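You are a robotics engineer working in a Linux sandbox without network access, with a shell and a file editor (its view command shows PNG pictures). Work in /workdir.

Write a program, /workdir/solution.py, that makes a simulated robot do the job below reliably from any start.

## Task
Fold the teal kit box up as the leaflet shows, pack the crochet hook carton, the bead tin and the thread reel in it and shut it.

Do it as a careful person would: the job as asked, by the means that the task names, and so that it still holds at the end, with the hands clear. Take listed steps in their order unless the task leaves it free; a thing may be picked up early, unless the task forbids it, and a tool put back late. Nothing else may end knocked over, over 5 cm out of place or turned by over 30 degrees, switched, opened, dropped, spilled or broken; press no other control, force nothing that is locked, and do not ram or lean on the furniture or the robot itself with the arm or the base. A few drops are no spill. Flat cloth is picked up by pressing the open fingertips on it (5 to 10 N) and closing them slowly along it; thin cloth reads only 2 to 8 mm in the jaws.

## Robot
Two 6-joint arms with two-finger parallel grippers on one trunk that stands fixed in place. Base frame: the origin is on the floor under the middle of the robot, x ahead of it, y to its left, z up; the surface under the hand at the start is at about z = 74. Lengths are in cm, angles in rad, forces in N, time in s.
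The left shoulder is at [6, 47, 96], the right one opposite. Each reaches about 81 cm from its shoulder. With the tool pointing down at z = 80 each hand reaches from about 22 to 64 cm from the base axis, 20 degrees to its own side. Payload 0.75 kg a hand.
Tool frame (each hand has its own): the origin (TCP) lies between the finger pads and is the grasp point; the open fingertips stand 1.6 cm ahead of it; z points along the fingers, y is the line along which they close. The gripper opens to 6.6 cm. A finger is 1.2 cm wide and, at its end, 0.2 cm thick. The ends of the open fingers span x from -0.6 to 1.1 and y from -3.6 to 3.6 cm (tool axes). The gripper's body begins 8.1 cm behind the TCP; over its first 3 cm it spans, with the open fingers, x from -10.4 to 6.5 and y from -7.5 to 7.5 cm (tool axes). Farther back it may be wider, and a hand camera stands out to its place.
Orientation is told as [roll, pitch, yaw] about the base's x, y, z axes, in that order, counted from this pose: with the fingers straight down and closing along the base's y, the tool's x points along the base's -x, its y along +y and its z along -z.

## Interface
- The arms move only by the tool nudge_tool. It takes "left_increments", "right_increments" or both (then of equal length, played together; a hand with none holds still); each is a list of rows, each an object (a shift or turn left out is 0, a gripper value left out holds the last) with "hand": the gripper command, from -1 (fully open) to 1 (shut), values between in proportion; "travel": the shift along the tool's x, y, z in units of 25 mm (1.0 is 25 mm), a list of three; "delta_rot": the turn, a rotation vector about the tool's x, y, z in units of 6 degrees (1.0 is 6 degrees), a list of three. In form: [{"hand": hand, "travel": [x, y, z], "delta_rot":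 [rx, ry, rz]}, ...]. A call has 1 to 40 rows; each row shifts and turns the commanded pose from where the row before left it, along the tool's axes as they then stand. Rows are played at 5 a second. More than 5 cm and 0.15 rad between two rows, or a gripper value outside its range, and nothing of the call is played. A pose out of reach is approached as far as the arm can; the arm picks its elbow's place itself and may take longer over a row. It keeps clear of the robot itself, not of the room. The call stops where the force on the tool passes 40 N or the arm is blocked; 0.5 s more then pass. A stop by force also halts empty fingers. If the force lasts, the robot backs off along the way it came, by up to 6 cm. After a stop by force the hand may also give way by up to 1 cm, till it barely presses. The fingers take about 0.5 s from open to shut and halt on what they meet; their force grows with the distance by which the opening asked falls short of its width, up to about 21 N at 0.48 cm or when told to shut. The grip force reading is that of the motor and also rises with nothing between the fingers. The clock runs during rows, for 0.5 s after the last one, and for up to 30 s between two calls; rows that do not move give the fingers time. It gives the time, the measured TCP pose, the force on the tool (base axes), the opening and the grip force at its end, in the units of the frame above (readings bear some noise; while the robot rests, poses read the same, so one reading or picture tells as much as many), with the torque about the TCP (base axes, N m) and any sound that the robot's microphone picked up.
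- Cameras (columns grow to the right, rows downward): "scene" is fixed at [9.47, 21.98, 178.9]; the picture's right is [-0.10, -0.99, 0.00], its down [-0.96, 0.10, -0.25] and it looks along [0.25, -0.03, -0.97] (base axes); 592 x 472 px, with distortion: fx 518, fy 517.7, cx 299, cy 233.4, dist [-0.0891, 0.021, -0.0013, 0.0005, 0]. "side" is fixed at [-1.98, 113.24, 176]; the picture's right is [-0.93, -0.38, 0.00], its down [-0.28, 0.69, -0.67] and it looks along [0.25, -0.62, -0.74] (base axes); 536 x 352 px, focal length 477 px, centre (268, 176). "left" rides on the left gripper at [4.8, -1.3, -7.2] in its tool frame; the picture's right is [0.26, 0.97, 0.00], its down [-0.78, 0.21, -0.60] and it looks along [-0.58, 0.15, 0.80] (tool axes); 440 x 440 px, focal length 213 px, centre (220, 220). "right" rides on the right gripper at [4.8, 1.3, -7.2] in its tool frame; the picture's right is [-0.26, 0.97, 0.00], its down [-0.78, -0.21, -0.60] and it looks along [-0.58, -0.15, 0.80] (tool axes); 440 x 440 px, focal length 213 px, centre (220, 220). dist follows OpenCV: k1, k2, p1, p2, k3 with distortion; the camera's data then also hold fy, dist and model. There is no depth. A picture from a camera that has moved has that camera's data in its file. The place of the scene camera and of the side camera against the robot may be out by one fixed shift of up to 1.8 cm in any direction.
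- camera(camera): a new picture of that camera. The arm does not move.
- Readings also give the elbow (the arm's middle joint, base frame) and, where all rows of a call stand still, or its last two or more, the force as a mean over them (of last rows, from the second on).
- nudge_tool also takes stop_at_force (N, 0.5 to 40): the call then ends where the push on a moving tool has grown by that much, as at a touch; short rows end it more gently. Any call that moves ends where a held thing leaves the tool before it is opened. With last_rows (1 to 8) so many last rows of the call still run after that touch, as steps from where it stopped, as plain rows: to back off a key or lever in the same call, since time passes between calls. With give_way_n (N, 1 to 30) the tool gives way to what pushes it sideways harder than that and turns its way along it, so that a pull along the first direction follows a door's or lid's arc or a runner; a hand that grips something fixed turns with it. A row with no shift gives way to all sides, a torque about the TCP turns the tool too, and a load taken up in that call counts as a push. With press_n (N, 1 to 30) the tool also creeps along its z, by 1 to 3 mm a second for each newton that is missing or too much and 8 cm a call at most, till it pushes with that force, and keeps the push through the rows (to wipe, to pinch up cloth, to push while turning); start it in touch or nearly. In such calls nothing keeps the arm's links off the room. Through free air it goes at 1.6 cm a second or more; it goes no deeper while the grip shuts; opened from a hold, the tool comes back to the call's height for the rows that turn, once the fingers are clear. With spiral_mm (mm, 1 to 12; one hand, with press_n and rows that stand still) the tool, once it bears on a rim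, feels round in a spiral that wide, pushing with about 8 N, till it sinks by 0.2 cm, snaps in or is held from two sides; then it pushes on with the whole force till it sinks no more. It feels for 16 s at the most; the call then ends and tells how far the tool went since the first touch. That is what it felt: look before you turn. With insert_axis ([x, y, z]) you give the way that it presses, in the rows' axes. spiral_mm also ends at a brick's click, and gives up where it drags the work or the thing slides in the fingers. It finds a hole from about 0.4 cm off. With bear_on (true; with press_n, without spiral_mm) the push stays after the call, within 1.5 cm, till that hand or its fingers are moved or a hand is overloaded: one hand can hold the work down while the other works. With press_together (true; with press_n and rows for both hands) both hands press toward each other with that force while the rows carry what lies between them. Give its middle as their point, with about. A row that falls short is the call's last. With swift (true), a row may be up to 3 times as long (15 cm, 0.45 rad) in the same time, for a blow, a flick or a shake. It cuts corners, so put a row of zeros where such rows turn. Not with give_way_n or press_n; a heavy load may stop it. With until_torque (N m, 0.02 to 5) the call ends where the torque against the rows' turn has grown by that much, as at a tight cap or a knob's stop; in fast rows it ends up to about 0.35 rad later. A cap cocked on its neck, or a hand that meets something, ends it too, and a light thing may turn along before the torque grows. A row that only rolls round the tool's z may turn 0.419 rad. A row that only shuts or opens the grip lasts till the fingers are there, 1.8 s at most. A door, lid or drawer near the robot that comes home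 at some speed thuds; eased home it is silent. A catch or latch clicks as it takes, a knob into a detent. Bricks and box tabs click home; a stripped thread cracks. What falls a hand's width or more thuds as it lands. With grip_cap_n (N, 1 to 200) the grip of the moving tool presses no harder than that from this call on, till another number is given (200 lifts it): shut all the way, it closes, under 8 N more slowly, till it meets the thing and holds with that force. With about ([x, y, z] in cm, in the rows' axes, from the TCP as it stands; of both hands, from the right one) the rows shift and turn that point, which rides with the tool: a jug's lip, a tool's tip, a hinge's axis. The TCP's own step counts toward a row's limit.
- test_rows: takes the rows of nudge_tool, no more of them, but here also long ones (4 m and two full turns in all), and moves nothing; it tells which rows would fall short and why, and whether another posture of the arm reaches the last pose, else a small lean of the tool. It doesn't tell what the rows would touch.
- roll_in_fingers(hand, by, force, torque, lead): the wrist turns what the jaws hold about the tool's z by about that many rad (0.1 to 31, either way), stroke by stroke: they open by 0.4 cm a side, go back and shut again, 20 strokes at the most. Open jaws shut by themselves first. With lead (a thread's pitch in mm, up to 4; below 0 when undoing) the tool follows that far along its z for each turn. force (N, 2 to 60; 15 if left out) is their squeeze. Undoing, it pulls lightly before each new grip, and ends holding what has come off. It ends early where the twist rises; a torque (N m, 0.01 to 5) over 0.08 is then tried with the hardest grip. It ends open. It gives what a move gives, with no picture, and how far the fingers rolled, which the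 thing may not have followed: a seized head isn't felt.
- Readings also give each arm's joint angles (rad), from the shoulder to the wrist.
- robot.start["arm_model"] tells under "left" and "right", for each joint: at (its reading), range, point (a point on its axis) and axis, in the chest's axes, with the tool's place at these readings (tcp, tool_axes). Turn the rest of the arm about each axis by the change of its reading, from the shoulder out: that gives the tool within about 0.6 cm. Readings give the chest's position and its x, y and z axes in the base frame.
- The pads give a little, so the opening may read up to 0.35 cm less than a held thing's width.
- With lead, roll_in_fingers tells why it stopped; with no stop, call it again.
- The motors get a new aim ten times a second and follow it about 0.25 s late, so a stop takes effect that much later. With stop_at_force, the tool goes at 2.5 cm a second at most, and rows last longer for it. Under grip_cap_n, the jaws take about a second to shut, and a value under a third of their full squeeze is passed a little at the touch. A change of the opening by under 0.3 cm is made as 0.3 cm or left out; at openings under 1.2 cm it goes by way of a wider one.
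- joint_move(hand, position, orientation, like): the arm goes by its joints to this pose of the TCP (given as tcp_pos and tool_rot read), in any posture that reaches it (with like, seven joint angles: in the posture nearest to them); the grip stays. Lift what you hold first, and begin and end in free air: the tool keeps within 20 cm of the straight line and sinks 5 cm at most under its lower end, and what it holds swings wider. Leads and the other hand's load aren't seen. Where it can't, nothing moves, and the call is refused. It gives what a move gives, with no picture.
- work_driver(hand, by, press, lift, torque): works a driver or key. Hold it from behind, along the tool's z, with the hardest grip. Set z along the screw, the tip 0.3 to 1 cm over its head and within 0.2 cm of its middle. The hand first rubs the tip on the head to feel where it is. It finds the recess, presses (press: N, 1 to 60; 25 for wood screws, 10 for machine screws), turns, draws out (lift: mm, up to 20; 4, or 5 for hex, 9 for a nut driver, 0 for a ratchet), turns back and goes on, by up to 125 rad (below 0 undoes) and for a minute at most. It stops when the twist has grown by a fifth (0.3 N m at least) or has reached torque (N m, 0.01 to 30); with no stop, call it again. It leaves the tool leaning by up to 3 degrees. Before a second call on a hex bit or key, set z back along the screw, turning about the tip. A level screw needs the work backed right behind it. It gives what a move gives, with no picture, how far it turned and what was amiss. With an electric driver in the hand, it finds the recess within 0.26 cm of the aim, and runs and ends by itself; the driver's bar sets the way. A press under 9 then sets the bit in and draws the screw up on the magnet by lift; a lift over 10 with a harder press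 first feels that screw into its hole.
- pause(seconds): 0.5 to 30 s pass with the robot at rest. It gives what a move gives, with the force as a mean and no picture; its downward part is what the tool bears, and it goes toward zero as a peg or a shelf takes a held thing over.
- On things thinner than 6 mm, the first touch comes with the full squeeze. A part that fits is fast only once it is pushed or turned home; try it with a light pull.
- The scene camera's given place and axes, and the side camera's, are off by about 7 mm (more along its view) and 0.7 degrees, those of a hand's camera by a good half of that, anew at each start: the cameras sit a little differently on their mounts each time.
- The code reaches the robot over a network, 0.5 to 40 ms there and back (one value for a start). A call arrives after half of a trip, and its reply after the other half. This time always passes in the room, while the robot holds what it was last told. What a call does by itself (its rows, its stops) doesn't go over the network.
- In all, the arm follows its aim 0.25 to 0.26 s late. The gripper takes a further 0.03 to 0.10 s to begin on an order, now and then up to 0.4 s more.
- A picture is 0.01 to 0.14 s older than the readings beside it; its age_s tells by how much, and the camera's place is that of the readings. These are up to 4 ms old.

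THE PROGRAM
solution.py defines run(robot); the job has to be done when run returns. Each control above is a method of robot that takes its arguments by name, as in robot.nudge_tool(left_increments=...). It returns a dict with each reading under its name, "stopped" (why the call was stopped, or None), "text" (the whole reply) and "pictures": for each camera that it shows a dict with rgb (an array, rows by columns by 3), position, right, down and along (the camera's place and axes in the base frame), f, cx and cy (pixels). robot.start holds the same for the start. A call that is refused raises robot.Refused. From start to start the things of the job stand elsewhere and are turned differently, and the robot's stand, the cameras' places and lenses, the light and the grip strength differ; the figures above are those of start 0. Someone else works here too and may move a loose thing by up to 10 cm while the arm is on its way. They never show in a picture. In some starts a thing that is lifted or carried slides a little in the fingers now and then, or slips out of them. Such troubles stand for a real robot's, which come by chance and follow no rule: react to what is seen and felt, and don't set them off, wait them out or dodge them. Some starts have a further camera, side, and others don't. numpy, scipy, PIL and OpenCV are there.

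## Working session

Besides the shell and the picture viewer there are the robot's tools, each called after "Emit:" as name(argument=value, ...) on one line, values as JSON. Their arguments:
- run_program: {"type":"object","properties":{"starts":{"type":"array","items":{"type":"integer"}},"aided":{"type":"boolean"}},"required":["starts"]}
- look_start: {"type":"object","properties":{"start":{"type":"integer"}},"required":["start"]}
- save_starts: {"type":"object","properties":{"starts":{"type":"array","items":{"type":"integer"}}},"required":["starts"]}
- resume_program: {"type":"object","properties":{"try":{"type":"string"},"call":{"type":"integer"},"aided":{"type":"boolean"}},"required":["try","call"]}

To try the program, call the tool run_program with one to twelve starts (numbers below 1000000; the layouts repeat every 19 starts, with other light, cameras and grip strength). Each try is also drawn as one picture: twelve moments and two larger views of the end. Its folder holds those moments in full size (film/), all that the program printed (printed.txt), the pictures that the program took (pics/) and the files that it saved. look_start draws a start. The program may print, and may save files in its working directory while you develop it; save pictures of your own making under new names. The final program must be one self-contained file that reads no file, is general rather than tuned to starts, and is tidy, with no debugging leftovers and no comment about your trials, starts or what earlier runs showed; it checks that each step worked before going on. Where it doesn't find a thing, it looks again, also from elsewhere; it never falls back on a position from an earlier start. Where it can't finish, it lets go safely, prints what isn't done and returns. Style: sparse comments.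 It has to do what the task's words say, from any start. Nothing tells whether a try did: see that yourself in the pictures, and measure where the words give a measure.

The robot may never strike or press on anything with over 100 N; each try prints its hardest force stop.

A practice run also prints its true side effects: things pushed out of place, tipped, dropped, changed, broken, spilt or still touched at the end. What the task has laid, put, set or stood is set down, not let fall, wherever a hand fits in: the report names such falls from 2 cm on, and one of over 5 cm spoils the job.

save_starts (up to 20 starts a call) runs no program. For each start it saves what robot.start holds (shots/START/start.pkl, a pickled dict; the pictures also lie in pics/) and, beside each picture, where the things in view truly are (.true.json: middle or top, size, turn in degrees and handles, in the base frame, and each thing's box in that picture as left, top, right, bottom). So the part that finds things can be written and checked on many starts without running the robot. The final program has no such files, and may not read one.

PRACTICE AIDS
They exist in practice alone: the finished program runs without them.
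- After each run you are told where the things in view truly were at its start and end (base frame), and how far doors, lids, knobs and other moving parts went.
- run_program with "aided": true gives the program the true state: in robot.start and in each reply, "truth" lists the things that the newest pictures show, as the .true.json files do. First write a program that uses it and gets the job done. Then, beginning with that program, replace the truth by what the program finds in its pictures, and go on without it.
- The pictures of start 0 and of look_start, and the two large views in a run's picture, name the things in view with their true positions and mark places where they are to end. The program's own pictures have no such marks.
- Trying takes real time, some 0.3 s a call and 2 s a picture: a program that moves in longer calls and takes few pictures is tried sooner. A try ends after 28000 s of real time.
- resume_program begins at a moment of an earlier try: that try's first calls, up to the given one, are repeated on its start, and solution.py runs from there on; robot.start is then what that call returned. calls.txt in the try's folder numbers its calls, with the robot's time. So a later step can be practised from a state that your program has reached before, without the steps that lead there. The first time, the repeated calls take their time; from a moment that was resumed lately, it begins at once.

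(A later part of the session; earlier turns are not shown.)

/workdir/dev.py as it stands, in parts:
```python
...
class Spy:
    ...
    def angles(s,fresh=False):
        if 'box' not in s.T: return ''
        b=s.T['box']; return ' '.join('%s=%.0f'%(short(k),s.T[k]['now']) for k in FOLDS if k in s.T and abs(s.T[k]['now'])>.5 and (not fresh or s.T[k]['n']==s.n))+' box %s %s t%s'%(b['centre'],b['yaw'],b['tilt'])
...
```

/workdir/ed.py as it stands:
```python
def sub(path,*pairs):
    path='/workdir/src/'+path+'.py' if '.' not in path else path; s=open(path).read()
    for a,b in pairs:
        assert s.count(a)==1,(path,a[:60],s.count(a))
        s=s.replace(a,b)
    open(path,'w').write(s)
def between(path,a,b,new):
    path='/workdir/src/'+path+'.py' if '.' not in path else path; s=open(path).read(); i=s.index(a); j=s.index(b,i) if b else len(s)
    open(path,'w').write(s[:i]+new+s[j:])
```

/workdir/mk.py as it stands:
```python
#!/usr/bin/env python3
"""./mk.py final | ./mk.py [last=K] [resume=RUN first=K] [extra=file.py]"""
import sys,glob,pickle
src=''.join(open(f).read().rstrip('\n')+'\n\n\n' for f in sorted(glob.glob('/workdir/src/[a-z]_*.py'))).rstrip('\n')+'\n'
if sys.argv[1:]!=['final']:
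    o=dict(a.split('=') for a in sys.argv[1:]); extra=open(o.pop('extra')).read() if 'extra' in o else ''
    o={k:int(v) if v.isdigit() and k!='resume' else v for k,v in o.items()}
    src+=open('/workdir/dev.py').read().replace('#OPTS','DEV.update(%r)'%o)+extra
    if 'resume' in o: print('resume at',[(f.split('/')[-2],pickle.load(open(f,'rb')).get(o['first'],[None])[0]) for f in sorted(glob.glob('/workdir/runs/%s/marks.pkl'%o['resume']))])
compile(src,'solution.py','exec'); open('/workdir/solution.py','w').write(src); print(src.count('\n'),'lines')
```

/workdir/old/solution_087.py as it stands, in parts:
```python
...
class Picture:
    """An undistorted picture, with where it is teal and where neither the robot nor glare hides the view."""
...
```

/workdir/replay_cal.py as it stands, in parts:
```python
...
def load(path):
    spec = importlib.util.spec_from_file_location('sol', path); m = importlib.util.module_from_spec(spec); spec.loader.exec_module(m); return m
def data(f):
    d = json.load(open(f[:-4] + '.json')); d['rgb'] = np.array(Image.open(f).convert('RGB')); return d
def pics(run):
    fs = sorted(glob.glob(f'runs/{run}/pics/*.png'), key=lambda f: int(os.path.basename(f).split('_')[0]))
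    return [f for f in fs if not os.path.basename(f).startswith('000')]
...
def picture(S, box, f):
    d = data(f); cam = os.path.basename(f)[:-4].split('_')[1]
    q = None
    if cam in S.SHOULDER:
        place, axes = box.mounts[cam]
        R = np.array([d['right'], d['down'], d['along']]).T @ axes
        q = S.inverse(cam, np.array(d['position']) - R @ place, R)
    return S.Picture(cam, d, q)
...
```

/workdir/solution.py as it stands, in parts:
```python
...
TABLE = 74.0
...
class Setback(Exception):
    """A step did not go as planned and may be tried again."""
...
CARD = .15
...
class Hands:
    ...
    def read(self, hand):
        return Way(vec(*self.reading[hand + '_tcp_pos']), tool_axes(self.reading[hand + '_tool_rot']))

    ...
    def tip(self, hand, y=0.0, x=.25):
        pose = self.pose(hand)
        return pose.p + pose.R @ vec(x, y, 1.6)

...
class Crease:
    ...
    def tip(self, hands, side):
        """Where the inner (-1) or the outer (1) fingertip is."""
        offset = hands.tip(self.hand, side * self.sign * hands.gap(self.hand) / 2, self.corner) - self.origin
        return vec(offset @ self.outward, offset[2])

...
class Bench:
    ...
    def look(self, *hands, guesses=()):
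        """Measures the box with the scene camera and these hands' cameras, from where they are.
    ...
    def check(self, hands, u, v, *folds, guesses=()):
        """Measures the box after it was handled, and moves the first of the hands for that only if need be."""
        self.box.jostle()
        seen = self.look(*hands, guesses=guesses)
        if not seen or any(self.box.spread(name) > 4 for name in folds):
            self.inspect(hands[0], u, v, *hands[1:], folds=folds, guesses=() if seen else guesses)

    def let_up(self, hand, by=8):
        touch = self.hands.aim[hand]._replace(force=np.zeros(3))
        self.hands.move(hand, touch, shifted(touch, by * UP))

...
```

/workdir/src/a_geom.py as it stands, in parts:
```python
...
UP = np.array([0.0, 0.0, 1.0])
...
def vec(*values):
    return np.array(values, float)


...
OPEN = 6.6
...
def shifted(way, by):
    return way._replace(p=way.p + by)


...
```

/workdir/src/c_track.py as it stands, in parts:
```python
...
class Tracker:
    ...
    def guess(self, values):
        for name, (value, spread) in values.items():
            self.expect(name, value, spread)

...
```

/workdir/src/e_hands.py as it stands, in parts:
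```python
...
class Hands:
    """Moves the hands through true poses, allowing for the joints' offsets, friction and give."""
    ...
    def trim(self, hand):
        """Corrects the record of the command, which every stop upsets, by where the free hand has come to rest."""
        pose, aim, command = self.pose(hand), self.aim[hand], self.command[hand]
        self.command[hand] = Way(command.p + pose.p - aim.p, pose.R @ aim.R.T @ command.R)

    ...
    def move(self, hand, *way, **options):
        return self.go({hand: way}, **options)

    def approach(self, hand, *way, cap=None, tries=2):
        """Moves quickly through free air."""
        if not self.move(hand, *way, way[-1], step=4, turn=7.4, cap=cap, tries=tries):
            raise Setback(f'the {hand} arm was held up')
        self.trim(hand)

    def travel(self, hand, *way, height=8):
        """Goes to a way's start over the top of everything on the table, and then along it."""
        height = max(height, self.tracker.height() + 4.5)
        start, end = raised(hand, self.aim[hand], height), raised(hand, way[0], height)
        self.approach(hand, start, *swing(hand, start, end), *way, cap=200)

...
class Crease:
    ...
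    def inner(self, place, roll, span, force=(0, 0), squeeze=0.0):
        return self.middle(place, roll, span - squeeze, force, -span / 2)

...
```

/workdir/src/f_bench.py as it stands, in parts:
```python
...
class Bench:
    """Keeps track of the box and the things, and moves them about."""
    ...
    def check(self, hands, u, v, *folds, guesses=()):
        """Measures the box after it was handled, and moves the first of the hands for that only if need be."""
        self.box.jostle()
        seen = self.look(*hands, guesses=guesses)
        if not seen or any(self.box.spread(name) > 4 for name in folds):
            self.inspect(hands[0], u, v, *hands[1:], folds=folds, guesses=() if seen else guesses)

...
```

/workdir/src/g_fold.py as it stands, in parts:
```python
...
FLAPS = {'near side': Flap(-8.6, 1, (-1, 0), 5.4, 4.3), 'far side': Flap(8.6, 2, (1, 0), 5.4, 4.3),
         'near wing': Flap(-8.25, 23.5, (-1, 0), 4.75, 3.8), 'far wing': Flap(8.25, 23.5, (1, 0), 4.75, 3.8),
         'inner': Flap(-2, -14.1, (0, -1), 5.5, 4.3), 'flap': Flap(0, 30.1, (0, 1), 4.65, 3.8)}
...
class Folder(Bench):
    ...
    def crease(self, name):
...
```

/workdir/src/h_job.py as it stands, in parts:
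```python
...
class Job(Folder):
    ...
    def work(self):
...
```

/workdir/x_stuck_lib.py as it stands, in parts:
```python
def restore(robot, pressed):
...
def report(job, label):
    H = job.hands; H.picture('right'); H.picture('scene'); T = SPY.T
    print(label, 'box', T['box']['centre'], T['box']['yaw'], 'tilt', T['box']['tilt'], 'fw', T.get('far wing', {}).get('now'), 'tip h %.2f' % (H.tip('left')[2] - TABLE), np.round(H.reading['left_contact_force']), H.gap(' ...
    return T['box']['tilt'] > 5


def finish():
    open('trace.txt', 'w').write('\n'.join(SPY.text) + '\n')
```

Emit:
resume_program(try="087_start146", call=435, aided=true)

```text
start 146: the program ran to its end; ended at 777 s after 3 calls; force stops 0; side effects: none; picture: runs/090_start146/film.png
truly, at the start (base frame, cm): teal kit box middle [36.1, 18.3, 74.1], turned -15.0 degrees; crochet hook carton middle [41.5, -16.4, 74.8], turned 21.0 degrees; teal kit box inside top [36.1, 18.4, 74.2], turned -15.0 degrees; bead tin middle [32.0, -7.1, 74.9], turned -87.0 degrees; thread reel middle [51.9, -3.5, 74.9], turned -118.0 degrees; teal kit box back wall middle [38.9, 29.1, 74.1], turned to 0.0 degrees (shut 90.0, open 0.0); teal kit box right back ear middle [49.8, 26.2, 74.1], turned to 0.0 degrees (shut 90.0, open 0.0); teal kit box right side middle [47.0, 15.5, 74.1], turned to 0.0 degrees (shut 90.0, open 0.0); teal kit box left back ear middle [28.0, 31.9, 74.1], turned to 0.0 degrees (shut 90.0, open 0.0); teal kit box left side middle [25.1, 21.2, 74.1], turned to 0.0 degrees (shut 90.0, open 0.0); teal kit box lid middle [41.6, 39.6, 74.1], turned to -0.0 degrees (shut 90.0, open 0.0); teal kit box front wall middle [33.2, 7.5, 74.1], turned to 0.0 degrees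 (shut 90.0, open 0.0); teal kit box right lid wing middle [51.8, 37.3, 74.1], turned to 0.0 degrees (shut 90.0, open 0.0); teal kit box right front ear middle [44.1, 4.7, 74.1], turned to 0.0 degrees (shut 90.0, open 0.0); teal kit box wall top middle [32.5, 4.7, 74.1], turned to -0.0 degrees (shut 90.0, open 0.0); teal kit box left lid wing middle [31.7, 42.6, 74.1], turned to 0.0 degrees (shut 90.0, open 0.0)
truly, at the end (base frame, cm): teal kit box middle [37.2, -2.7, 74.1], turned 6.0 degrees; crochet hook carton middle [50.2, -24.5, 74.8], turned 90.0 degrees; teal kit box inside top [37.2, -2.5, 74.2], turned 6.0 degrees; bead tin middle [33.1, -26.2, 74.9], turned -88.0 degrees; thread reel middle [57.1, -24.1, 74.9], turned -164.0 degrees; teal kit box right lid wing middle [45.1, 20.6, 75.1], turned to 27.2 degrees (shut 90.0, open 0.0); teal kit box lid middle [35.0, 19.2, 74.1], turned to 0.1 degrees (shut 90.0, open 0.0); teal kit box lid flap middle [33.9, 29.5, 74.1], turned to 0.3 degrees (shut 90.0, open 0.0); teal kit box right back ear middle [42.1, 6.1, 76.8], turned to 90.1 degrees (shut 90.0, open 0.0); teal kit box back wall middle [36.1, 8.4, 74.1], turned to -0.1 degrees (shut 90.0, open 0.0); teal kit box left lid wing middle [24.6, 18.5, 74.1], turned to 0.5 degrees (shut 90.0, open 0.0); teal kit box left back ear middle [30.7, 4.9, 76.8], turned to 91.4 degrees (shut 90.0, open 0.0); teal kit box right side middle [45.8, -1.8, 76.8], turned to 89.7 degrees (shut 90.0, open 0.0); kit box leaflet middle [71.5, 24.4, 87.3], turned -73.0 degrees; teal kit box wall top middle [38.0, -10.9, 79.5], turned to 94.6 degrees (shut 90.0, open 0.0); teal kit box front wall middle [38.1, -11.1, 76.8], turned to 89.5 degrees (shut 90.0, open 0.0)
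truly, parts that move: teal kit box back wall turns from 90 (shut) to 0 (open) degrees: 0 at the start, -0.4 to 0 on the way, -0.1 at the end; teal kit box right back ear turns from 90 (shut) to 0 (open) degrees: 0 at the start, 0 to 90.1 on the way, 90.1 at the end; teal kit box right side turns from 90 (shut) to 0 (open) degrees: 0 at the start, 0 to 89.7 on the way, 89.7 at the end; teal kit box left back ear turns from 90 (shut) to 0 (open) degrees: 0 at the start, 0 to 91.4 on the way, 91.4 at the end; teal kit box left side turns from 90 (shut) to 0 (open) degrees: 0 at the start, 0 to 89.7 on the way, 89.7 at the end; teal kit box lid turns from 90 (shut) to 0 (open) degrees: -0 at the start, -0 to 0.3 on the way, 0.1 at the end; teal kit box front wall turns from 90 (shut) to 0 (open) degrees: 0 at the start, 0 to 89.5 on the way, 89.5 at the end; teal kit box right lid wing turns from 90 (shut) to 0 (open) degrees: 0 at the start, 0 to 52.6 on the way, 27.2 at the end
spring box [37.2, -2.7, 74.1] 6.0 tilt 0 fw 27.2 tip h 6.70 [-4.  0. -7.] 6.59
```

```bash
cd /workdir && cat x_stuck_lib.py > x_s.py; cat >> x_s.py <<'E'


def run(robot):
    job, H, B, c, place = restore(robot, False)
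    H.move('left', H.aim['left']); H.trim('left')
    if not report(job, 'start'): return finish()
    H.picture('left')
    up = c.inner(place + (0, 7), 2, OPEN)
    def lift(label):
        H.move('left', H.aim['left']._replace(force=np.zeros(3), gap=OPEN), up, step=1.5, cap=200); return report(job, label)
    H.move('left', c.inner(place + (0, .3), 2, OPEN), c.inner(place + (0, .3), 2, OPEN), step=1); report(job, ' down'); H.picture('left')
    if not lift('after down'): return finish()
    H.move('left', c.inner(place + (0, .3), 2, OPEN), c.inner(place + (0, .1), 2, OPEN, vec(0, -12)), c.inner(place + (0, .1), 2, OPEN, vec(0, -12)), step=1); report(job, ' pressed')
    if not lift('after press'): return finish()
    H.move('left', c.inner(place + (0, .3), 2, OPEN), c.inner(place + (0, .3), 2, 3), c.inner(place + (0, .3), 2, 0), c.inner(place + (0, .3), 2, 0), step=.5, cap=10); report(job, ' shut'); H.picture('left')
    H.move('left', c.inner(place + (0, .3), 2, 3), c.inner(place + (0, .3), 2, OPEN), step=.5, cap=200)
    if not lift('after shut'): return finish()
    finish()
E
./mk.py extra=x_s.py
```

```text
2026 lines
```

Emit:
resume_program(try="087_start146", call=436, aided=true)

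```text
start 146: the program ran to its end; ended at 796 s after 25 calls; force stops 0; side effects: kit box lid is still touched; picture: runs/091_start146/film.png
truly, at the start (base frame, cm): teal kit box middle [36.1, 18.3, 74.1], turned -15.0 degrees; crochet hook carton middle [41.5, -16.4, 74.8], turned 21.0 degrees; teal kit box inside top [36.1, 18.4, 74.2], turned -15.0 degrees; bead tin middle [32.0, -7.1, 74.9], turned -87.0 degrees; thread reel middle [51.9, -3.5, 74.9], turned -118.0 degrees; teal kit box back wall middle [38.9, 29.1, 74.1], turned to 0.0 degrees (shut 90.0, open 0.0); teal kit box right back ear middle [49.8, 26.2, 74.1], turned to 0.0 degrees (shut 90.0, open 0.0); teal kit box right side middle [47.0, 15.5, 74.1], turned to 0.0 degrees (shut 90.0, open 0.0); teal kit box left back ear middle [28.0, 31.9, 74.1], turned to 0.0 degrees (shut 90.0, open 0.0); teal kit box left side middle [25.1, 21.2, 74.1], turned to 0.0 degrees (shut 90.0, open 0.0); teal kit box lid middle [41.6, 39.6, 74.1], turned to -0.0 degrees (shut 90.0, open 0.0); teal kit box front wall middle [33.2, 7.5, 74.1], turned to 0.0 degrees (shut 90.0, open 0.0); teal kit box right lid wing middle [51.8, 37.3, 74.1], turned to 0.0 degrees (shut 90.0, open 0.0); teal kit box right front ear middle [44.1, 4.7, 74.1], turned to 0.0 degrees (shut 90.0, open 0.0); teal kit box wall top middle [32.5, 4.7, 74.1], turned to -0.0 degrees (shut 90.0, open 0.0); teal kit box left lid wing middle [31.7, 42.6, 74.1], turned to 0.0 degrees (shut 90.0, open 0.0)
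truly, at the end (base frame, cm): teal kit box middle [40.3, -2.0, 89.3], turned 4.0 degrees; crochet hook carton middle [50.2, -24.5, 74.8], turned 90.0 degrees; teal kit box inside top [40.4, -1.9, 89.4], turned 4.0 degrees; bead tin middle [33.1, -26.2, 74.9], turned -88.0 degrees; thread reel middle [57.1, -24.1, 74.9], turned -164.0 degrees; teal kit box right lid wing middle [45.9, 20.8, 82.1], turned to 32.1 degrees (shut 90.0, open 0.0); teal kit box lid middle [39.4, 19.9, 89.8], turned to -4.1 degrees (shut 90.0, open 0.0); teal kit box lid flap middle [38.5, 30.3, 89.7], turned to 0.3 degrees (shut 90.0, open 0.0); teal kit box back wall middle [40.3, 9.2, 89.8], turned to -2.4 degrees (shut 90.0, open 0.0); teal kit box right back ear middle [45.7, 6.4, 86.5], turned to 90.1 degrees (shut 90.0, open 0.0); teal kit box left lid wing middle [33.7, 19.9, 98.5], turned to 0.5 degrees (shut 90.0, open 0.0); teal kit box left back ear middle [39.4, 5.8, 96.0], turned to 91.3 degrees (shut 90.0, open 0.0); teal kit box right side middle [47.3, -1.7, 83.6], turned to 89.7 degrees (shut 90.0, open 0.0); kit box leaflet middle [71.5, 24.4, 87.3], turned -73.0 degrees; teal kit box front wall middle [42.6, -10.6, 90.4], turned to 89.5 degrees (shut 90.0, open 0.0); teal kit box inner wall middle [42.5, -10.0, 90.4], turned to 84.7 degrees (shut 90.0, open 0.0)
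truly, parts that move: teal kit box back wall turns from 90 (shut) to 0 (open) degrees: 0 at the start, -2.5 to 0 on the way, -2.4 at the end; teal kit box right back ear turns from 90 (shut) to 0 (open) degrees: 0 at the start, 0 to 90.1 on the way, 90.1 at the end; teal kit box right side turns from 90 (shut) to 0 (open) degrees: 0 at the start, 0 to 89.7 on the way, 89.7 at the end; teal kit box left back ear turns from 90 (shut) to 0 (open) degrees: 0 at the start, 0 to 91.4 on the way, 91.3 at the end; teal kit box left side turns from 90 (shut) to 0 (open) degrees: 0 at the start, 0 to 89.7 on the way, 89.7 at the end; teal kit box lid turns from 90 (shut) to 0 (open) degrees: -0 at the start, -4.2 to 0.3 on the way, -4.1 at the end; teal kit box front wall turns from 90 (shut) to 0 (open) degrees: 0 at the start, 0 to 89.5 on the way, 89.5 at the end; teal kit box right lid wing turns from 90 (shut) to 0 (open) degrees: 0 at the start, 0 to 52.6 on the way, 32.1 at the end
start box [40.0, -2.2, 87.2] 5.0 tilt 58 fw 32.1 tip h 7.07 [-1.  1. -8.] 6.55
 down box [40.6, -2.1, 82.8] 4.0 tilt 56 fw 32.1 tip h 2.52 [ 4. -3.  4.] 6.55
after down box [40.2, -2.0, 89.5] 4.0 tilt 57 fw 32.1 tip h 9.24 [-2.  1. -7.] 6.55
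 pressed box [40.2, -1.7, 80.8] 5.0 tilt 50 fw 43.3 tip h 0.85 [ 3. -2.  5.] 6.55
after press box [40.5, -1.9, 89.5] 4.0 tilt 56 fw 32.2 tip h 9.14 [-3.  1. -8.] 6.55
 shut box [38.7, -2.5, 82.4] 4.0 tilt 54 fw 32.1 tip h 2.27 [13. -8. -5.] 3.59
after shut box [40.3, -2.0, 89.3] 4.0 tilt 57 fw 32.1 tip h 9.04 [-1.  2. -8.] 6.59
```

```bash
cd /workdir && cat x_stuck_lib.py > x_s.py; cat >> x_s.py <<'E'


def run(robot):
    job, H, B, c, place = restore(robot, False)
    up = c.inner(place + (0, 7), 2, OPEN)
    H.approach('left', shifted(up, 3 * UP), up)
    if not report(job, 'start'): return finish()
    def lift(label):
        H.move('left', H.aim['left']._replace(force=np.zeros(3), gap=OPEN), up, step=1.5, cap=200); return report(job, label)
    for force in (6, 14, 22):
        H.move('left', c.inner(place + (0, 3), 2, OPEN), c.inner(place, 2, OPEN), *[c.inner(place, 2, OPEN, vec(0, -force))] * 3, step=1); report(job, ' pressed %d' % force); H.picture('left')
        if not lift('after press'): return finish()
    finish()
E
./mk.py extra=x_s.py
```

```text
2021 lines
```

Emit:
resume_program(try="087_start146", call=436, aided=true)

```text
start 146: the program ran to its end; ended at 790 s after 17 calls; force stops 0; side effects: none; picture: runs/092_start146/film.png
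truly, at the start (base frame, cm): teal kit box middle [36.1, 18.3, 74.1], turned -15.0 degrees; crochet hook carton middle [41.5, -16.4, 74.8], turned 21.0 degrees; teal kit box inside top [36.1, 18.4, 74.2], turned -15.0 degrees; bead tin middle [32.0, -7.1, 74.9], turned -87.0 degrees; thread reel middle [51.9, -3.5, 74.9], turned -118.0 degrees; teal kit box back wall middle [38.9, 29.1, 74.1], turned to 0.0 degrees (shut 90.0, open 0.0); teal kit box right back ear middle [49.8, 26.2, 74.1], turned to 0.0 degrees (shut 90.0, open 0.0); teal kit box right side middle [47.0, 15.5, 74.1], turned to 0.0 degrees (shut 90.0, open 0.0); teal kit box left back ear middle [28.0, 31.9, 74.1], turned to 0.0 degrees (shut 90.0, open 0.0); teal kit box left side middle [25.1, 21.2, 74.1], turned to 0.0 degrees (shut 90.0, open 0.0); teal kit box lid middle [41.6, 39.6, 74.1], turned to -0.0 degrees (shut 90.0, open 0.0); teal kit box front wall middle [33.2, 7.5, 74.1], turned to 0.0 degrees (shut 90.0, open 0.0); teal kit box right lid wing middle [51.8, 37.3, 74.1], turned to 0.0 degrees (shut 90.0, open 0.0); teal kit box right front ear middle [44.1, 4.7, 74.1], turned to 0.0 degrees (shut 90.0, open 0.0); teal kit box wall top middle [32.5, 4.7, 74.1], turned to -0.0 degrees (shut 90.0, open 0.0); teal kit box left lid wing middle [31.7, 42.6, 74.1], turned to 0.0 degrees (shut 90.0, open 0.0)
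truly, at the end (base frame, cm): teal kit box middle [36.9, -2.0, 74.1], turned 5.0 degrees; crochet hook carton middle [50.2, -24.5, 74.8], turned 90.0 degrees; teal kit box inside top [36.9, -1.8, 74.2], turned 5.0 degrees; bead tin middle [33.1, -26.2, 74.9], turned -88.0 degrees; thread reel middle [57.1, -24.1, 74.9], turned -164.0 degrees; teal kit box right lid wing middle [45.3, 21.1, 75.0], turned to 23.5 degrees (shut 90.0, open 0.0); teal kit box lid middle [35.1, 19.9, 74.1], turned to 0.1 degrees (shut 90.0, open 0.0); teal kit box right back ear middle [41.9, 6.7, 76.8], turned to 90.1 degrees (shut 90.0, open 0.0); teal kit box lid flap middle [34.3, 30.3, 74.1], turned to 0.3 degrees (shut 90.0, open 0.0); teal kit box back wall middle [36.0, 9.2, 74.1], turned to -0.1 degrees (shut 90.0, open 0.0); teal kit box left back ear middle [30.5, 5.7, 76.8], turned to 91.3 degrees (shut 90.0, open 0.0); teal kit box left lid wing middle [24.7, 19.5, 74.1], turned to 0.4 degrees (shut 90.0, open 0.0); kit box leaflet middle [71.5, 24.4, 87.3], turned -73.0 degrees; teal kit box right side middle [45.5, -1.3, 76.8], turned to 89.7 degrees (shut 90.0, open 0.0); teal kit box wall top middle [37.5, -10.2, 79.5], turned to 94.6 degrees (shut 90.0, open 0.0); teal kit box front wall middle [37.5, -10.4, 76.8], turned to 89.5 degrees (shut 90.0, open 0.0)
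truly, parts that move: teal kit box back wall turns from 90 (shut) to 0 (open) degrees: 0 at the start, -2.5 to 0 on the way, -0.1 at the end; teal kit box right back ear turns from 90 (shut) to 0 (open) degrees: 0 at the start, 0 to 90.1 on the way, 90.1 at the end; teal kit box right side turns from 90 (shut) to 0 (open) degrees: 0 at the start, 0 to 89.7 on the way, 89.7 at the end; teal kit box left back ear turns from 90 (shut) to 0 (open) degrees: 0 at the start, 0 to 91.4 on the way, 91.3 at the end; teal kit box left side turns from 90 (shut) to 0 (open) degrees: 0 at the start, 0 to 89.7 on the way, 89.7 at the end; teal kit box lid turns from 90 (shut) to 0 (open) degrees: -0 at the start, -4.1 to 0.3 on the way, 0.1 at the end; teal kit box front wall turns from 90 (shut) to 0 (open) degrees: 0 at the start, 0 to 89.5 on the way, 89.5 at the end; teal kit box right lid wing turns from 90 (shut) to 0 (open) degrees: 0 at the start, 0 to 52.6 on the way, 23.5 at the end
start box [40.3, -2.0, 89.2] 4.0 tilt 56 fw 32.1 tip h 9.02 [ 3. -3.  4.] 6.55
 pressed 6 box [39.7, -1.9, 80.2] 5.0 tilt 45 fw 44.3 tip h 0.36 [ 3. -3.  9.] 6.55
after press box [39.8, -1.7, 87.7] 5.0 tilt 58 fw 32.2 tip h 7.36 [-2.  1. -8.] 6.55
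 pressed 14 box [39.2, -1.7, 79.9] 4.0 tilt 43 fw 42.9 tip h 0.31 [ 4. -3. 21.] 6.55
after press box [36.9, -2.0, 74.1] 5.0 tilt 0 fw 23.5 tip h 7.46 [-3.  2. -7.] 6.55
```

```bash
cd /workdir && cat x_stuck_lib.py > x_s.py; cat >> x_s.py <<'E'


def run(robot):
    job, H, B, c, place = restore(robot, False)
    up = c.inner(place + (0, 7), 2, OPEN)
    H.approach('left', shifted(up, 3 * UP), up)
    def lift(label):
        H.move('left', H.aim['left']._replace(force=np.zeros(3), gap=OPEN), up, step=1.5, cap=200); return report(job, label)
    F = vec(0, -20)
    H.move('left', c.inner(place + (0, 3), 2, OPEN), c.inner(place, 2, OPEN), *[c.inner(place, 2, OPEN, F)] * 3, step=1)
    if not report(job, ' pressed 20'): return finish()
    H.move('left', *[c.inner(place + (1.2, 0), 2, OPEN, F)] * 3, step=.5)
    if not report(job, ' slid out'): return finish()
    H.move('left', *[c.inner(place + (-.5, 0), 2, OPEN, F)] * 3, step=.5)
    if not report(job, ' slid in'): return finish()
    H.move('left', *[c.inner(place + (-.5, 0), 2, OPEN)] * 3, step=.5)
    if not report(job, ' eased'): return finish()
    for h in (1, 2, 4):
        H.move('left', *[c.inner(place + (-.5, h), 2, OPEN)] * 2, step=.5)
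        if not report(job, ' up %d' % h): return finish()
    finish()
E
./mk.py extra=x_s.py
```

```text
2029 lines
```

Emit:
resume_program(try="087_start146", call=436, aided=true)

```text
start 146: the program ran to its end; ended at 782 s after 4 calls; force stops 0; side effects: kit box lid is still touched; kit box right dust is still touched; picture: runs/093_start146/film.png
truly, at the start (base frame, cm): teal kit box middle [36.1, 18.3, 74.1], turned -15.0 degrees; crochet hook carton middle [41.5, -16.4, 74.8], turned 21.0 degrees; teal kit box inside top [36.1, 18.4, 74.2], turned -15.0 degrees; bead tin middle [32.0, -7.1, 74.9], turned -87.0 degrees; thread reel middle [51.9, -3.5, 74.9], turned -118.0 degrees; teal kit box back wall middle [38.9, 29.1, 74.1], turned to 0.0 degrees (shut 90.0, open 0.0); teal kit box right back ear middle [49.8, 26.2, 74.1], turned to 0.0 degrees (shut 90.0, open 0.0); teal kit box right side middle [47.0, 15.5, 74.1], turned to 0.0 degrees (shut 90.0, open 0.0); teal kit box left back ear middle [28.0, 31.9, 74.1], turned to 0.0 degrees (shut 90.0, open 0.0); teal kit box left side middle [25.1, 21.2, 74.1], turned to 0.0 degrees (shut 90.0, open 0.0); teal kit box lid middle [41.6, 39.6, 74.1], turned to -0.0 degrees (shut 90.0, open 0.0); teal kit box front wall middle [33.2, 7.5, 74.1], turned to 0.0 degrees (shut 90.0, open 0.0); teal kit box right lid wing middle [51.8, 37.3, 74.1], turned to 0.0 degrees (shut 90.0, open 0.0); teal kit box right front ear middle [44.1, 4.7, 74.1], turned to 0.0 degrees (shut 90.0, open 0.0); teal kit box wall top middle [32.5, 4.7, 74.1], turned to -0.0 degrees (shut 90.0, open 0.0); teal kit box left lid wing middle [31.7, 42.6, 74.1], turned to 0.0 degrees (shut 90.0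, open 0.0)
truly, at the end (base frame, cm): teal kit box middle [37.1, -2.1, 74.1], turned 5.0 degrees; crochet hook carton middle [50.2, -24.5, 74.8], turned 90.0 degrees; teal kit box inside top [37.1, -2.0, 74.2], turned 5.0 degrees; bead tin middle [33.1, -26.2, 74.9], turned -88.0 degrees; thread reel middle [57.1, -24.1, 74.9], turned -164.0 degrees; teal kit box right lid wing middle [45.3, 21.1, 74.7], turned to 17.1 degrees (shut 90.0, open 0.0); teal kit box lid middle [35.1, 19.7, 74.1], turned to 0.1 degrees (shut 90.0, open 0.0); teal kit box lid flap middle [34.1, 30.1, 74.1], turned to 0.3 degrees (shut 90.0, open 0.0); teal kit box right back ear middle [42.0, 6.6, 76.8], turned to 90.1 degrees (shut 90.0, open 0.0); teal kit box back wall middle [36.1, 9.0, 74.1], turned to -0.1 degrees (shut 90.0, open 0.0); teal kit box left lid wing middle [24.7, 19.1, 74.1], turned to 0.3 degrees (shut 90.0, open 0.0); teal kit box left back ear middle [30.6, 5.5, 76.8], turned to 91.4 degrees (shut 90.0, open 0.0); teal kit box right side middle [45.7, -1.3, 76.8], turned to 89.7 degrees (shut 90.0, open 0.0); kit box leaflet middle [71.5, 24.4, 87.3], turned -73.0 degrees; teal kit box wall top middle [37.9, -10.4, 79.5], turned to 94.6 degrees (shut 90.0, open 0.0); teal kit box left side middle [28.5, -2.9, 76.8], turned to 89.7 degrees (shut 90.0, open 0.0)
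truly, parts that move: teal kit box back wall turns from 90 (shut) to 0 (open) degrees: 0 at the start, -2.5 to 0 on the way, -0.1 at the end; teal kit box right back ear turns from 90 (shut) to 0 (open) degrees: 0 at the start, 0 to 90.1 on the way, 90.1 at the end; teal kit box right side turns from 90 (shut) to 0 (open) degrees: 0 at the start, 0 to 89.7 on the way, 89.7 at the end; teal kit box left back ear turns from 90 (shut) to 0 (open) degrees: 0 at the start, 0 to 91.4 on the way, 91.4 at the end; teal kit box left side turns from 90 (shut) to 0 (open) degrees: 0 at the start, 0 to 89.7 on the way, 89.7 at the end; teal kit box lid turns from 90 (shut) to 0 (open) degrees: -0 at the start, -4.1 to 0.3 on the way, 0.1 at the end; teal kit box front wall turns from 90 (shut) to 0 (open) degrees: 0 at the start, 0 to 89.5 on the way, 89.5 at the end; teal kit box right lid wing turns from 90 (shut) to 0 (open) degrees: 0 at the start, 0 to 52.6 on the way, 17.1 at the end
 pressed 20 box [37.1, -2.1, 74.1] 5.0 tilt 0 fw 17.1 tip h 0.23 [ 7. -6. 21.] 6.51
```

```bash
cd /workdir && python3 - <<'E'
from ed import sub
sub('f_bench',("""        seen = self.look(*hands, guesses=guesses)
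        if not seen or any(""","""        seen = self.look(*hands, guesses=guesses)
        if not seen and hands[0] == 'left':
            self.shed_card()
        if not seen or any("""),
("""    def let_up(self, hand, by=8):
""","""    def carries_card(self):
        \"\"\"Whether the card has caught on a left finger: the hand's camera then sees it rise with the hand.\"\"\"
        hands = self.hands
        here, before = hands.aim['left'], hands.picture('left')
        if hands.tip('left')[2] > TABLE + 12 or before.teal.mean() < .1:
            return False
        rose = hands.move('left', *[shifted(here, 3.5 * UP)] * 2, tries=1)
        after = hands.picture('left')
        hands.move('left', here)
        change = np.abs(after.teal - before.teal) > .6
        return rose and change.mean() < .06 * before.teal.mean()

    def shed_card(self):
        \"\"\"Presses a fingertip on which the card has caught back onto the table, till the card stays there.\"\"\"
        hands, here = self.hands, self.hands.aim['left']
        for force in (20, 24, 28, None):
            if not self.carries_card():
                return
            if force is None:
                raise Setback('the box has caught on a finger')
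            touch = shifted(here, (TABLE + CARD - hands.tip('left')[2]) * UP)
            hands.move('left', touch, *[touch._replace(force=-force * UP)] * 3, step=1)
            hands.move('left', touch, here, step=1)

    def let_up(self, hand, by=8):
"""))
E
python3 - <<'E'
import glob,os
for d in sorted(glob.glob('/workdir/runs/08[167]_*')):
    if open(d+'/solution.py').read()!=open('/workdir/old/solution_087.py').read(): continue
    cams=[l.split() for l in open(d+'/calls.txt') if 'camera' in l]
    fs=[f for f in sorted(glob.glob(d+'/pics/*.png'),key=lambda f:int(os.path.basename(f).split('_')[0])) if not os.path.basename(f).startswith('000')]
    k=[os.path.basename(f).split('_')[1][0] for f in fs]
    dbl=[cams[i][0]+'@'+cams[i][1] for i in range(1,len(k)) if k[i]==k[i-1]=='s' and int(cams[i][0])==int(cams[i-1][0])+1]
    print(os.path.basename(d),len(cams),dbl)
E
```

```text
081_start128 197 []
086_start267 200 []
086_start273 196 []
086_start281 209 []
086_start288 200 []
086_start294 216 []
086_start308 191 []
086_start313 218 []
086_start326 191 []
086_start332 206 []
086_start337 181 []
087_start133 191 []
087_start135 214 []
087_start138 204 []
087_start139 197 []
087_start141 202 []
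087_start143 188 []
087_start144 206 []
087_start145 203 []
087_start146 276 ['455@811.5', '470@838.4', '497@894.9', '512@915.1']
087_start149 204 []
087_start150 205 []
087_start151 223 []
```

View /workdir/runs/087_start151/film.png

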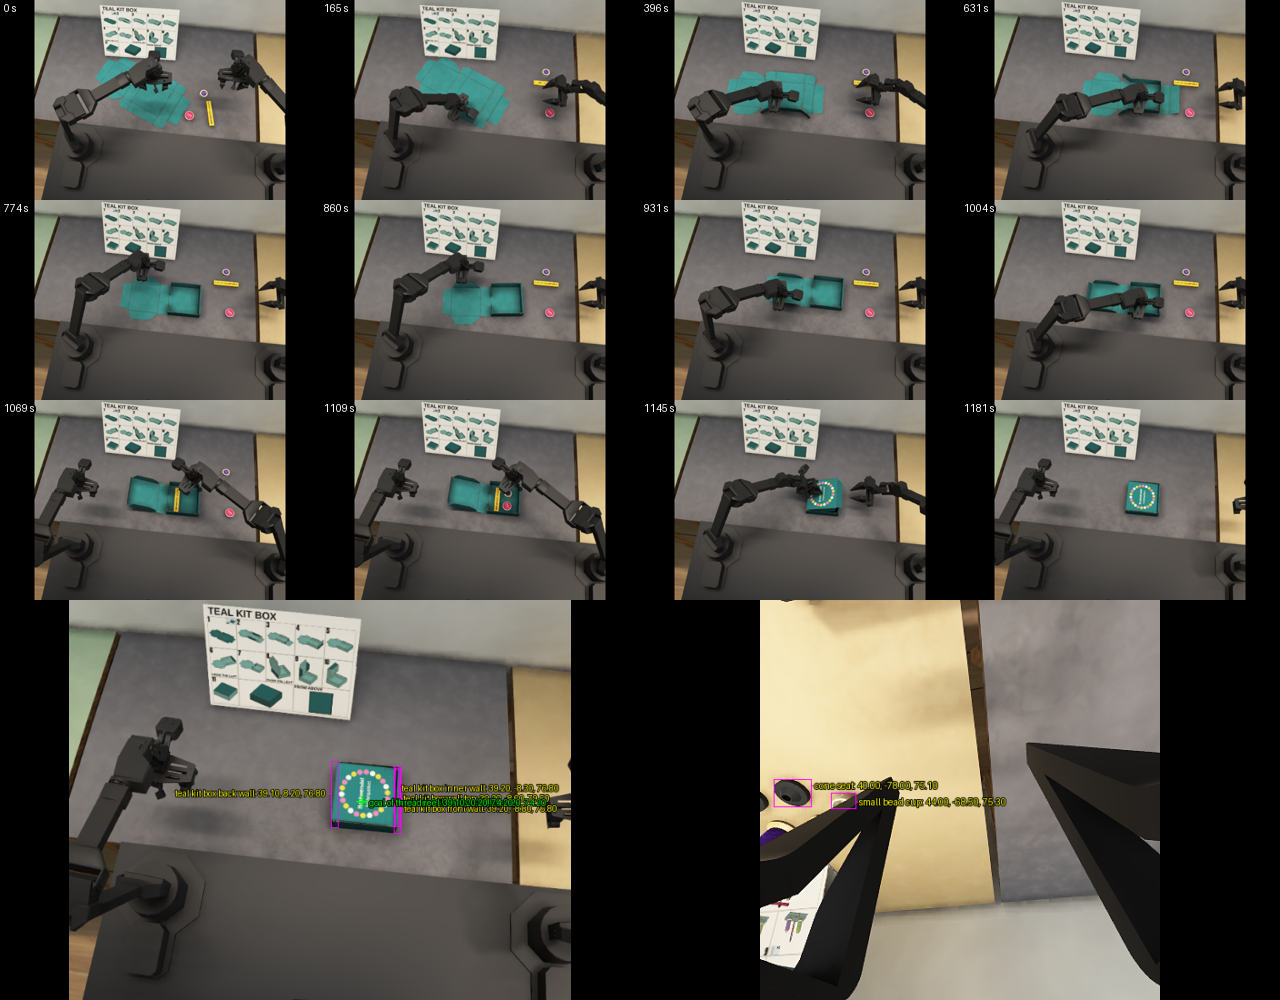

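```bash
cd /workdir && cat x_stuck_lib.py > x_s.py; cat >> x_s.py <<'E'


def run(robot):
    job, H, B, c, place = restore(robot, False)
    up = c.inner(place + (0, 7), 2, OPEN)
    H.approach('left', shifted(up, 3 * UP), up); H.approach('left', shifted(up, 3 * UP), up)
    shots = []; picture = Hands.picture; carries = Bench.carries_card
    def keep(self, camera): shots.append(picture(self, camera)); return shots[-1]
    def loud(self):
        n = len(shots); r = carries(self); a, b = shots[n], shots[-1]
        print('carries', r, 'teal %.2f change %.3f' % (a.teal.mean(), (np.abs(a.teal - b.teal) > .6).mean() / a.teal.mean())); return r
    Hands.picture, Bench.carries_card = keep, loud
    B.guess({'x': (39, .1), 'y': (-1.5, .1), 'yaw': (3, .2), 'far wing': (27, 25)})
    try:
        job.check(('left', 'right'), 5, 23.5, 'far wing'); report(job, 'checked')
        for name in FLAPS:
            for depth in (1, 4.3):
                if name != 'inner':
                    H.travel('left', job.crease(name).inner((-depth, 7.2), 2, OPEN)); print(name, end=' '); job.carries_card()
        Hands.picture = picture
        job.STEPS = Job.STEPS[8:]; job.work()
    except Exception: print(traceback.format_exc()[-900:])
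    print(SPY.trouble, SPY.angles()); finish()
E
./mk.py extra=x_s.py
```

```text
2057 lines
```

Emit:
resume_program(try="087_start146", call=436, aided=true)

```text
start 146: the program ran to its end; ended at 841 s after 40 calls; force stops 0; side effects: kit box lid is still touched; kit box right dust is still touched; picture: runs/094_start146/film.png
truly, at the start (base frame, cm): teal kit box middle [36.1, 18.3, 74.1], turned -15.0 degrees; crochet hook carton middle [41.5, -16.4, 74.8], turned 21.0 degrees; teal kit box inside top [36.1, 18.4, 74.2], turned -15.0 degrees; bead tin middle [32.0, -7.1, 74.9], turned -87.0 degrees; thread reel middle [51.9, -3.5, 74.9], turned -118.0 degrees; teal kit box back wall middle [38.9, 29.1, 74.1], turned to 0.0 degrees (shut 90.0, open 0.0); teal kit box right back ear middle [49.8, 26.2, 74.1], turned to 0.0 degrees (shut 90.0, open 0.0); teal kit box right side middle [47.0, 15.5, 74.1], turned to 0.0 degrees (shut 90.0, open 0.0); teal kit box left back ear middle [28.0, 31.9, 74.1], turned to 0.0 degrees (shut 90.0, open 0.0); teal kit box left side middle [25.1, 21.2, 74.1], turned to 0.0 degrees (shut 90.0, open 0.0); teal kit box lid middle [41.6, 39.6, 74.1], turned to -0.0 degrees (shut 90.0, open 0.0); teal kit box front wall middle [33.2, 7.5, 74.1], turned to 0.0 degrees (shut 90.0, open 0.0); teal kit box right lid wing middle [51.8, 37.3, 74.1], turned to 0.0 degrees (shut 90.0, open 0.0); teal kit box right front ear middle [44.1, 4.7, 74.1], turned to 0.0 degrees (shut 90.0, open 0.0); teal kit box wall top middle [32.5, 4.7, 74.1], turned to -0.0 degrees (shut 90.0, open 0.0); teal kit box left lid wing middle [31.7, 42.6, 74.1], turned to 0.0 degrees (shut 90.0, open 0.0)
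truly, at the end (base frame, cm): teal kit box middle [50.8, 34.2, 102.8], turned 87.0 degrees; crochet hook carton middle [50.2, -24.5, 74.8], turned 90.0 degrees; bead tin middle [33.1, -26.2, 74.9], turned -88.0 degrees; thread reel middle [57.1, -24.1, 74.9], turned -164.0 degrees; teal kit box right lid wing middle [29.0, 42.7, 95.3], turned to 22.5 degrees (shut 90.0, open 0.0); teal kit box lid middle [29.0, 36.8, 103.7], turned to -3.2 degrees (shut 90.0, open 0.0); teal kit box lid flap middle [18.7, 37.6, 103.8], turned to 0.2 degrees (shut 90.0, open 0.0); teal kit box back wall middle [39.8, 35.8, 103.4], turned to -1.8 degrees (shut 90.0, open 0.0); teal kit box right back ear middle [43.3, 40.6, 99.7], turned to 89.9 degrees (shut 90.0, open 0.0); teal kit box left lid wing middle [28.4, 31.5, 112.7], turned to 0.4 degrees (shut 90.0, open 0.0); teal kit box left back ear middle [43.0, 34.8, 109.6], turned to 91.2 degrees (shut 90.0, open 0.0); teal kit box right side middle [51.5, 40.9, 96.8], turned to 89.6 degrees (shut 90.0, open 0.0); teal kit box left side middle [51.0, 32.1, 111.6], turned to 89.7 degrees (shut 90.0, open 0.0); teal kit box inner wall middle [59.1, 35.3, 103.7], turned to 84.9 degrees (shut 90.0, open 0.0); teal kit box wall top middle [59.8, 37.5, 105.1], turned to 94.3 degrees (shut 90.0, open 0.0); teal kit box front wall middle [59.6, 35.2, 103.7], turned to 89.5 degrees (shut 90.0, open 0.0)
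truly, parts that move: teal kit box back wall turns from 90 (shut) to 0 (open) degrees: 0 at the start, -3.5 to 0.8 on the way, -1.8 at the end; teal kit box right back ear turns from 90 (shut) to 0 (open) degrees: 0 at the start, 0 to 90.1 on the way, 89.9 at the end; teal kit box right side turns from 90 (shut) to 0 (open) degrees: 0 at the start, 0 to 89.7 on the way, 89.6 at the end; teal kit box left back ear turns from 90 (shut) to 0 (open) degrees: 0 at the start, 0 to 91.4 on the way, 91.2 at the end; teal kit box left side turns from 90 (shut) to 0 (open) degrees: 0 at the start, 0 to 89.7 on the way, 89.7 at the end; teal kit box lid turns from 90 (shut) to 0 (open) degrees: -0 at the start, -5.2 to 0.5 on the way, -3.2 at the end; teal kit box front wall turns from 90 (shut) to 0 (open) degrees: 0 at the start, 0 to 89.5 on the way, 89.5 at the end; teal kit box right lid wing turns from 90 (shut) to 0 (open) degrees: 0 at the start, 0 to 52.6 on the way, 22.5 at the end
carries False teal 0.39 change 0.066
Traceback (most recent call last):
  File "solution.py", line 2049, in run
    job.check(('left', 'right'), 5, 23.5, 'far wing'); report(job, 'checked')
    ~~~~~~~~~^^^^^^^^^^^^^^^^^^^^^^^^^^^^^^^^^^^^^^^^
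  File "solution.py", line 1089, in check
    self.inspect(hands[0], u, v, *hands[1:], folds=folds, guesses=() if seen else guesses)
    ~~~~~~~~~~~~^^^^^^^^^^^^^^^^^^^^^^^^^^^^^^^^^^^^^^^^^^^^^^^^^^^^^^^^^^^^^^^^^^^^^^^^^^
  File "solution.py", line 1080, in inspect
    raise Setback('the box does not look as it should')
<run_path>.Setback: the box does not look as it should

[] fw=90 t=94 iw=85 bw=-2 l=-3 ns=90 nbe=91 fs=90 fw=22 fbe=90 box [50.8, 34.2, 102.8] 87.0 t60
```

```bash
cd /workdir && cat x_stuck_lib.py > x_s.py; cat >> x_s.py <<'E'


def run(robot):
    job, H, B, c, place = restore(robot, False)
    up = c.inner(place + (0, 7), 2, OPEN)
    H.approach('left', shifted(up, 1 * UP), up); H.approach('left', shifted(up, 1 * UP), up)
    def measure(label, inward):
        here, out = H.aim['left'], []
        for by in (4 * UP, 3 * inward, 3 * inward + 2 * UP):
            a = H.picture('left'); H.move('left', *[shifted(here, by)] * 2); b = H.picture('left'); H.move('left', here)
            out.append('%.3f' % ((np.abs(a.teal - b.teal) > .6).mean() / a.teal.mean()))
        print(label, 'teal %.2f' % a.teal.mean(), *out, 'tilt', SPY.T['box']['tilt'])
    measure('stuck', -c.outward); measure('stuck', -c.outward)
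    for force in (20, 24, 28):
        here = H.aim['left']; touch = shifted(here, (TABLE + CARD - H.tip('left')[2]) * UP)
        H.move('left', touch, *[touch._replace(force=-force * UP)] * 3, step=1); report(job, ' pressed')
        H.move('left', touch, here, step=1)
        if not report(job, ' lifted'): break
    B.guess({'x': (38, 2), 'y': (-1.5, 1), 'yaw': (4, 3), 'far wing': (27, 25)}); print(job.look('left', 'right'))
    for name in FLAPS:
        for depth in (1, 4.3):
            if name != 'inner':
                k = job.crease(name); H.travel('left', k.inner((-depth, 7.2), 2, OPEN)); measure(name, -k.outward)
    finish()
E
./mk.py extra=x_s.py
```

```text
2058 lines
```

Emit:
resume_program(try="087_start146", call=436, aided=true)

```text
start 146: the program ran to its end; ended at 888 s after 165 calls; force stops 0; side effects: none; picture: runs/095_start146/film.png
truly, at the start (base frame, cm): teal kit box middle [36.1, 18.3, 74.1], turned -15.0 degrees; crochet hook carton middle [41.5, -16.4, 74.8], turned 21.0 degrees; teal kit box inside top [36.1, 18.4, 74.2], turned -15.0 degrees; bead tin middle [32.0, -7.1, 74.9], turned -87.0 degrees; thread reel middle [51.9, -3.5, 74.9], turned -118.0 degrees; teal kit box back wall middle [38.9, 29.1, 74.1], turned to 0.0 degrees (shut 90.0, open 0.0); teal kit box right back ear middle [49.8, 26.2, 74.1], turned to 0.0 degrees (shut 90.0, open 0.0); teal kit box right side middle [47.0, 15.5, 74.1], turned to 0.0 degrees (shut 90.0, open 0.0); teal kit box left back ear middle [28.0, 31.9, 74.1], turned to 0.0 degrees (shut 90.0, open 0.0); teal kit box left side middle [25.1, 21.2, 74.1], turned to 0.0 degrees (shut 90.0, open 0.0); teal kit box lid middle [41.6, 39.6, 74.1], turned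 to -0.0 degrees (shut 90.0, open 0.0); teal kit box front wall middle [33.2, 7.5, 74.1], turned to 0.0 degrees (shut 90.0, open 0.0); teal kit box right lid wing middle [51.8, 37.3, 74.1], turned to 0.0 degrees (shut 90.0, open 0.0); teal kit box right front ear middle [44.1, 4.7, 74.1], turned to 0.0 degrees (shut 90.0, open 0.0); teal kit box wall top middle [32.5, 4.7, 74.1], turned to -0.0 degrees (shut 90.0, open 0.0); teal kit box left lid wing middle [31.7, 42.6, 74.1], turned to 0.0 degrees (shut 90.0, open 0.0)
truly, at the end (base frame, cm): teal kit box middle [37.0, -2.3, 74.1], turned 5.0 degrees; crochet hook carton middle [50.2, -24.5, 74.8], turned 90.0 degrees; teal kit box inside top [37.0, -2.2, 74.2], turned 5.0 degrees; bead tin middle [33.1, -26.2, 74.9], turned -88.0 degrees; thread reel middle [57.1, -24.1, 74.9], turned -164.0 degrees; teal kit box lid flap middle [34.2, 29.9, 74.1], turned to 0.3 degrees (shut 90.0, open 0.0); teal kit box lid middle [35.1, 19.6, 74.1], turned to 0.5 degrees (shut 90.0, open 0.0); teal kit box right lid wing middle [45.2, 20.8, 75.0], turned to 23.5 degrees (shut 90.0, open 0.0); teal kit box left lid wing middle [24.7, 19.0, 74.1], turned to 0.3 degrees (shut 90.0, open 0.0); teal kit box back wall middle [36.0, 8.8, 74.1], turned to -0.6 degrees (shut 90.0, open 0.0); teal kit box right back ear middle [42.0, 6.4, 76.8], turned to 90.1 degrees (shut 90.0, open 0.0); teal kit box left back ear middle [30.6, 5.3, 76.8], turned to 91.3 degrees (shut 90.0, open 0.0); teal kit box wall top middle [37.7, -10.5, 79.5], turned to 94.6 degrees (shut 90.0, open 0.0); teal kit box right side middle [45.6, -1.6, 76.8], turned to 89.7 degrees (shut 90.0, open 0.0); teal kit box left side middle [28.4, -3.1, 76.8], turned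 to 89.7 degrees (shut 90.0, open 0.0); teal kit box front wall middle [37.8, -10.8, 76.8], turned to 89.5 degrees (shut 90.0, open 0.0)
truly, parts that move: teal kit box back wall turns from 90 (shut) to 0 (open) degrees: 0 at the start, -2.5 to 0 on the way, -0.6 at the end; teal kit box right back ear turns from 90 (shut) to 0 (open) degrees: 0 at the start, 0 to 90.1 on the way, 90.1 at the end; teal kit box right side turns from 90 (shut) to 0 (open) degrees: 0 at the start, 0 to 89.7 on the way, 89.7 at the end; teal kit box left back ear turns from 90 (shut) to 0 (open) degrees: 0 at the start, 0 to 91.4 on the way, 91.3 at the end; teal kit box left side turns from 90 (shut) to 0 (open) degrees: 0 at the start, 0 to 89.7 on the way, 89.7 at the end; teal kit box lid turns from 90 (shut) to 0 (open) degrees: -0 at the start, -4.2 to 0.5 on the way, 0.5 at the end; teal kit box front wall turns from 90 (shut) to 0 (open) degrees: 0 at the start, 0 to 89.5 on the way, 89.5 at the end; teal kit box right lid wing turns from 90 (shut) to 0 (open) degrees: 0 at the start, 0 to 52.6 on the way, 23.5 at the end
stuck teal 0.39 0.070 0.039 0.023 tilt 58
stuck teal 0.39 0.077 0.041 0.027 tilt 58
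 pressed box [37.0, -2.3, 74.1] 5.0 tilt 0 fw 14.5 tip h 0.26 [ 1. -1. 27.] 6.55
 lifted box [37.0, -2.3, 74.1] 5.0 tilt 0 fw 23.5 tip h 7.53 [-3.  1. -6.] 6.55
True
near side teal 0.21 0.247 0.288 0.324 tilt 0
near side teal 0.26 0.147 0.304 0.339 tilt 0
far side teal 0.20 0.108 0.415 0.340 tilt 0
far side teal 0.29 0.135 0.285 0.244 tilt 0
near wing teal 0.36 0.133 0.247 0.241 tilt 0
near wing teal 0.44 0.199 0.202 0.223 tilt 0
far wing teal 0.31 0.241 0.277 0.222 tilt 0
far wing teal 0.40 0.142 0.183 0.164 tilt 0
flap teal 0.30 0.178 0.251 0.176 tilt 0
flap teal 0.36 0.191 0.193 0.140 tilt 0
```

```bash
cd /workdir && python3 - <<'E'
import replay_cal as C, numpy as np, cv2, glob
S=C.load('old/solution_087.py')
fs=[f for f in C.pics('095_start146') if 'left' in f]
ps=[S.Picture('left',C.data(f)) for f in fs]; print(len(ps))
def patch(p):
    _,l,st,_=cv2.connectedComponentsWithStats(np.uint8(p.teal>.5)); return l==1+st[1:,4].argmax()
n=len(ps); seq=ps[n-73:n-61]+ps[n-60:]
for i in range(0,len(seq),6):
    print(*['%.3f'%((patch(a)^patch(b)).sum()/patch(a).sum()) for a,b in zip(seq[i:i+6:2],seq[i+1:i+6:2])],'%.2f'%patch(seq[i]).mean())
E
```

```text
73
0.005 0.004 0.005 0.34
0.005 0.004 0.005 0.34
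0.504 0.558 0.572 0.15
0.165 0.309 0.359 0.28
0.118 0.451 0.367 0.20
0.159 0.293 0.273 0.29
0.138 0.258 0.250 0.35
0.205 0.211 0.232 0.42
0.166 0.266 0.209 0.30
0.119 0.179 0.155 0.37
0.087 0.210 0.124 0.26
0.124 0.148 0.090 0.33
```

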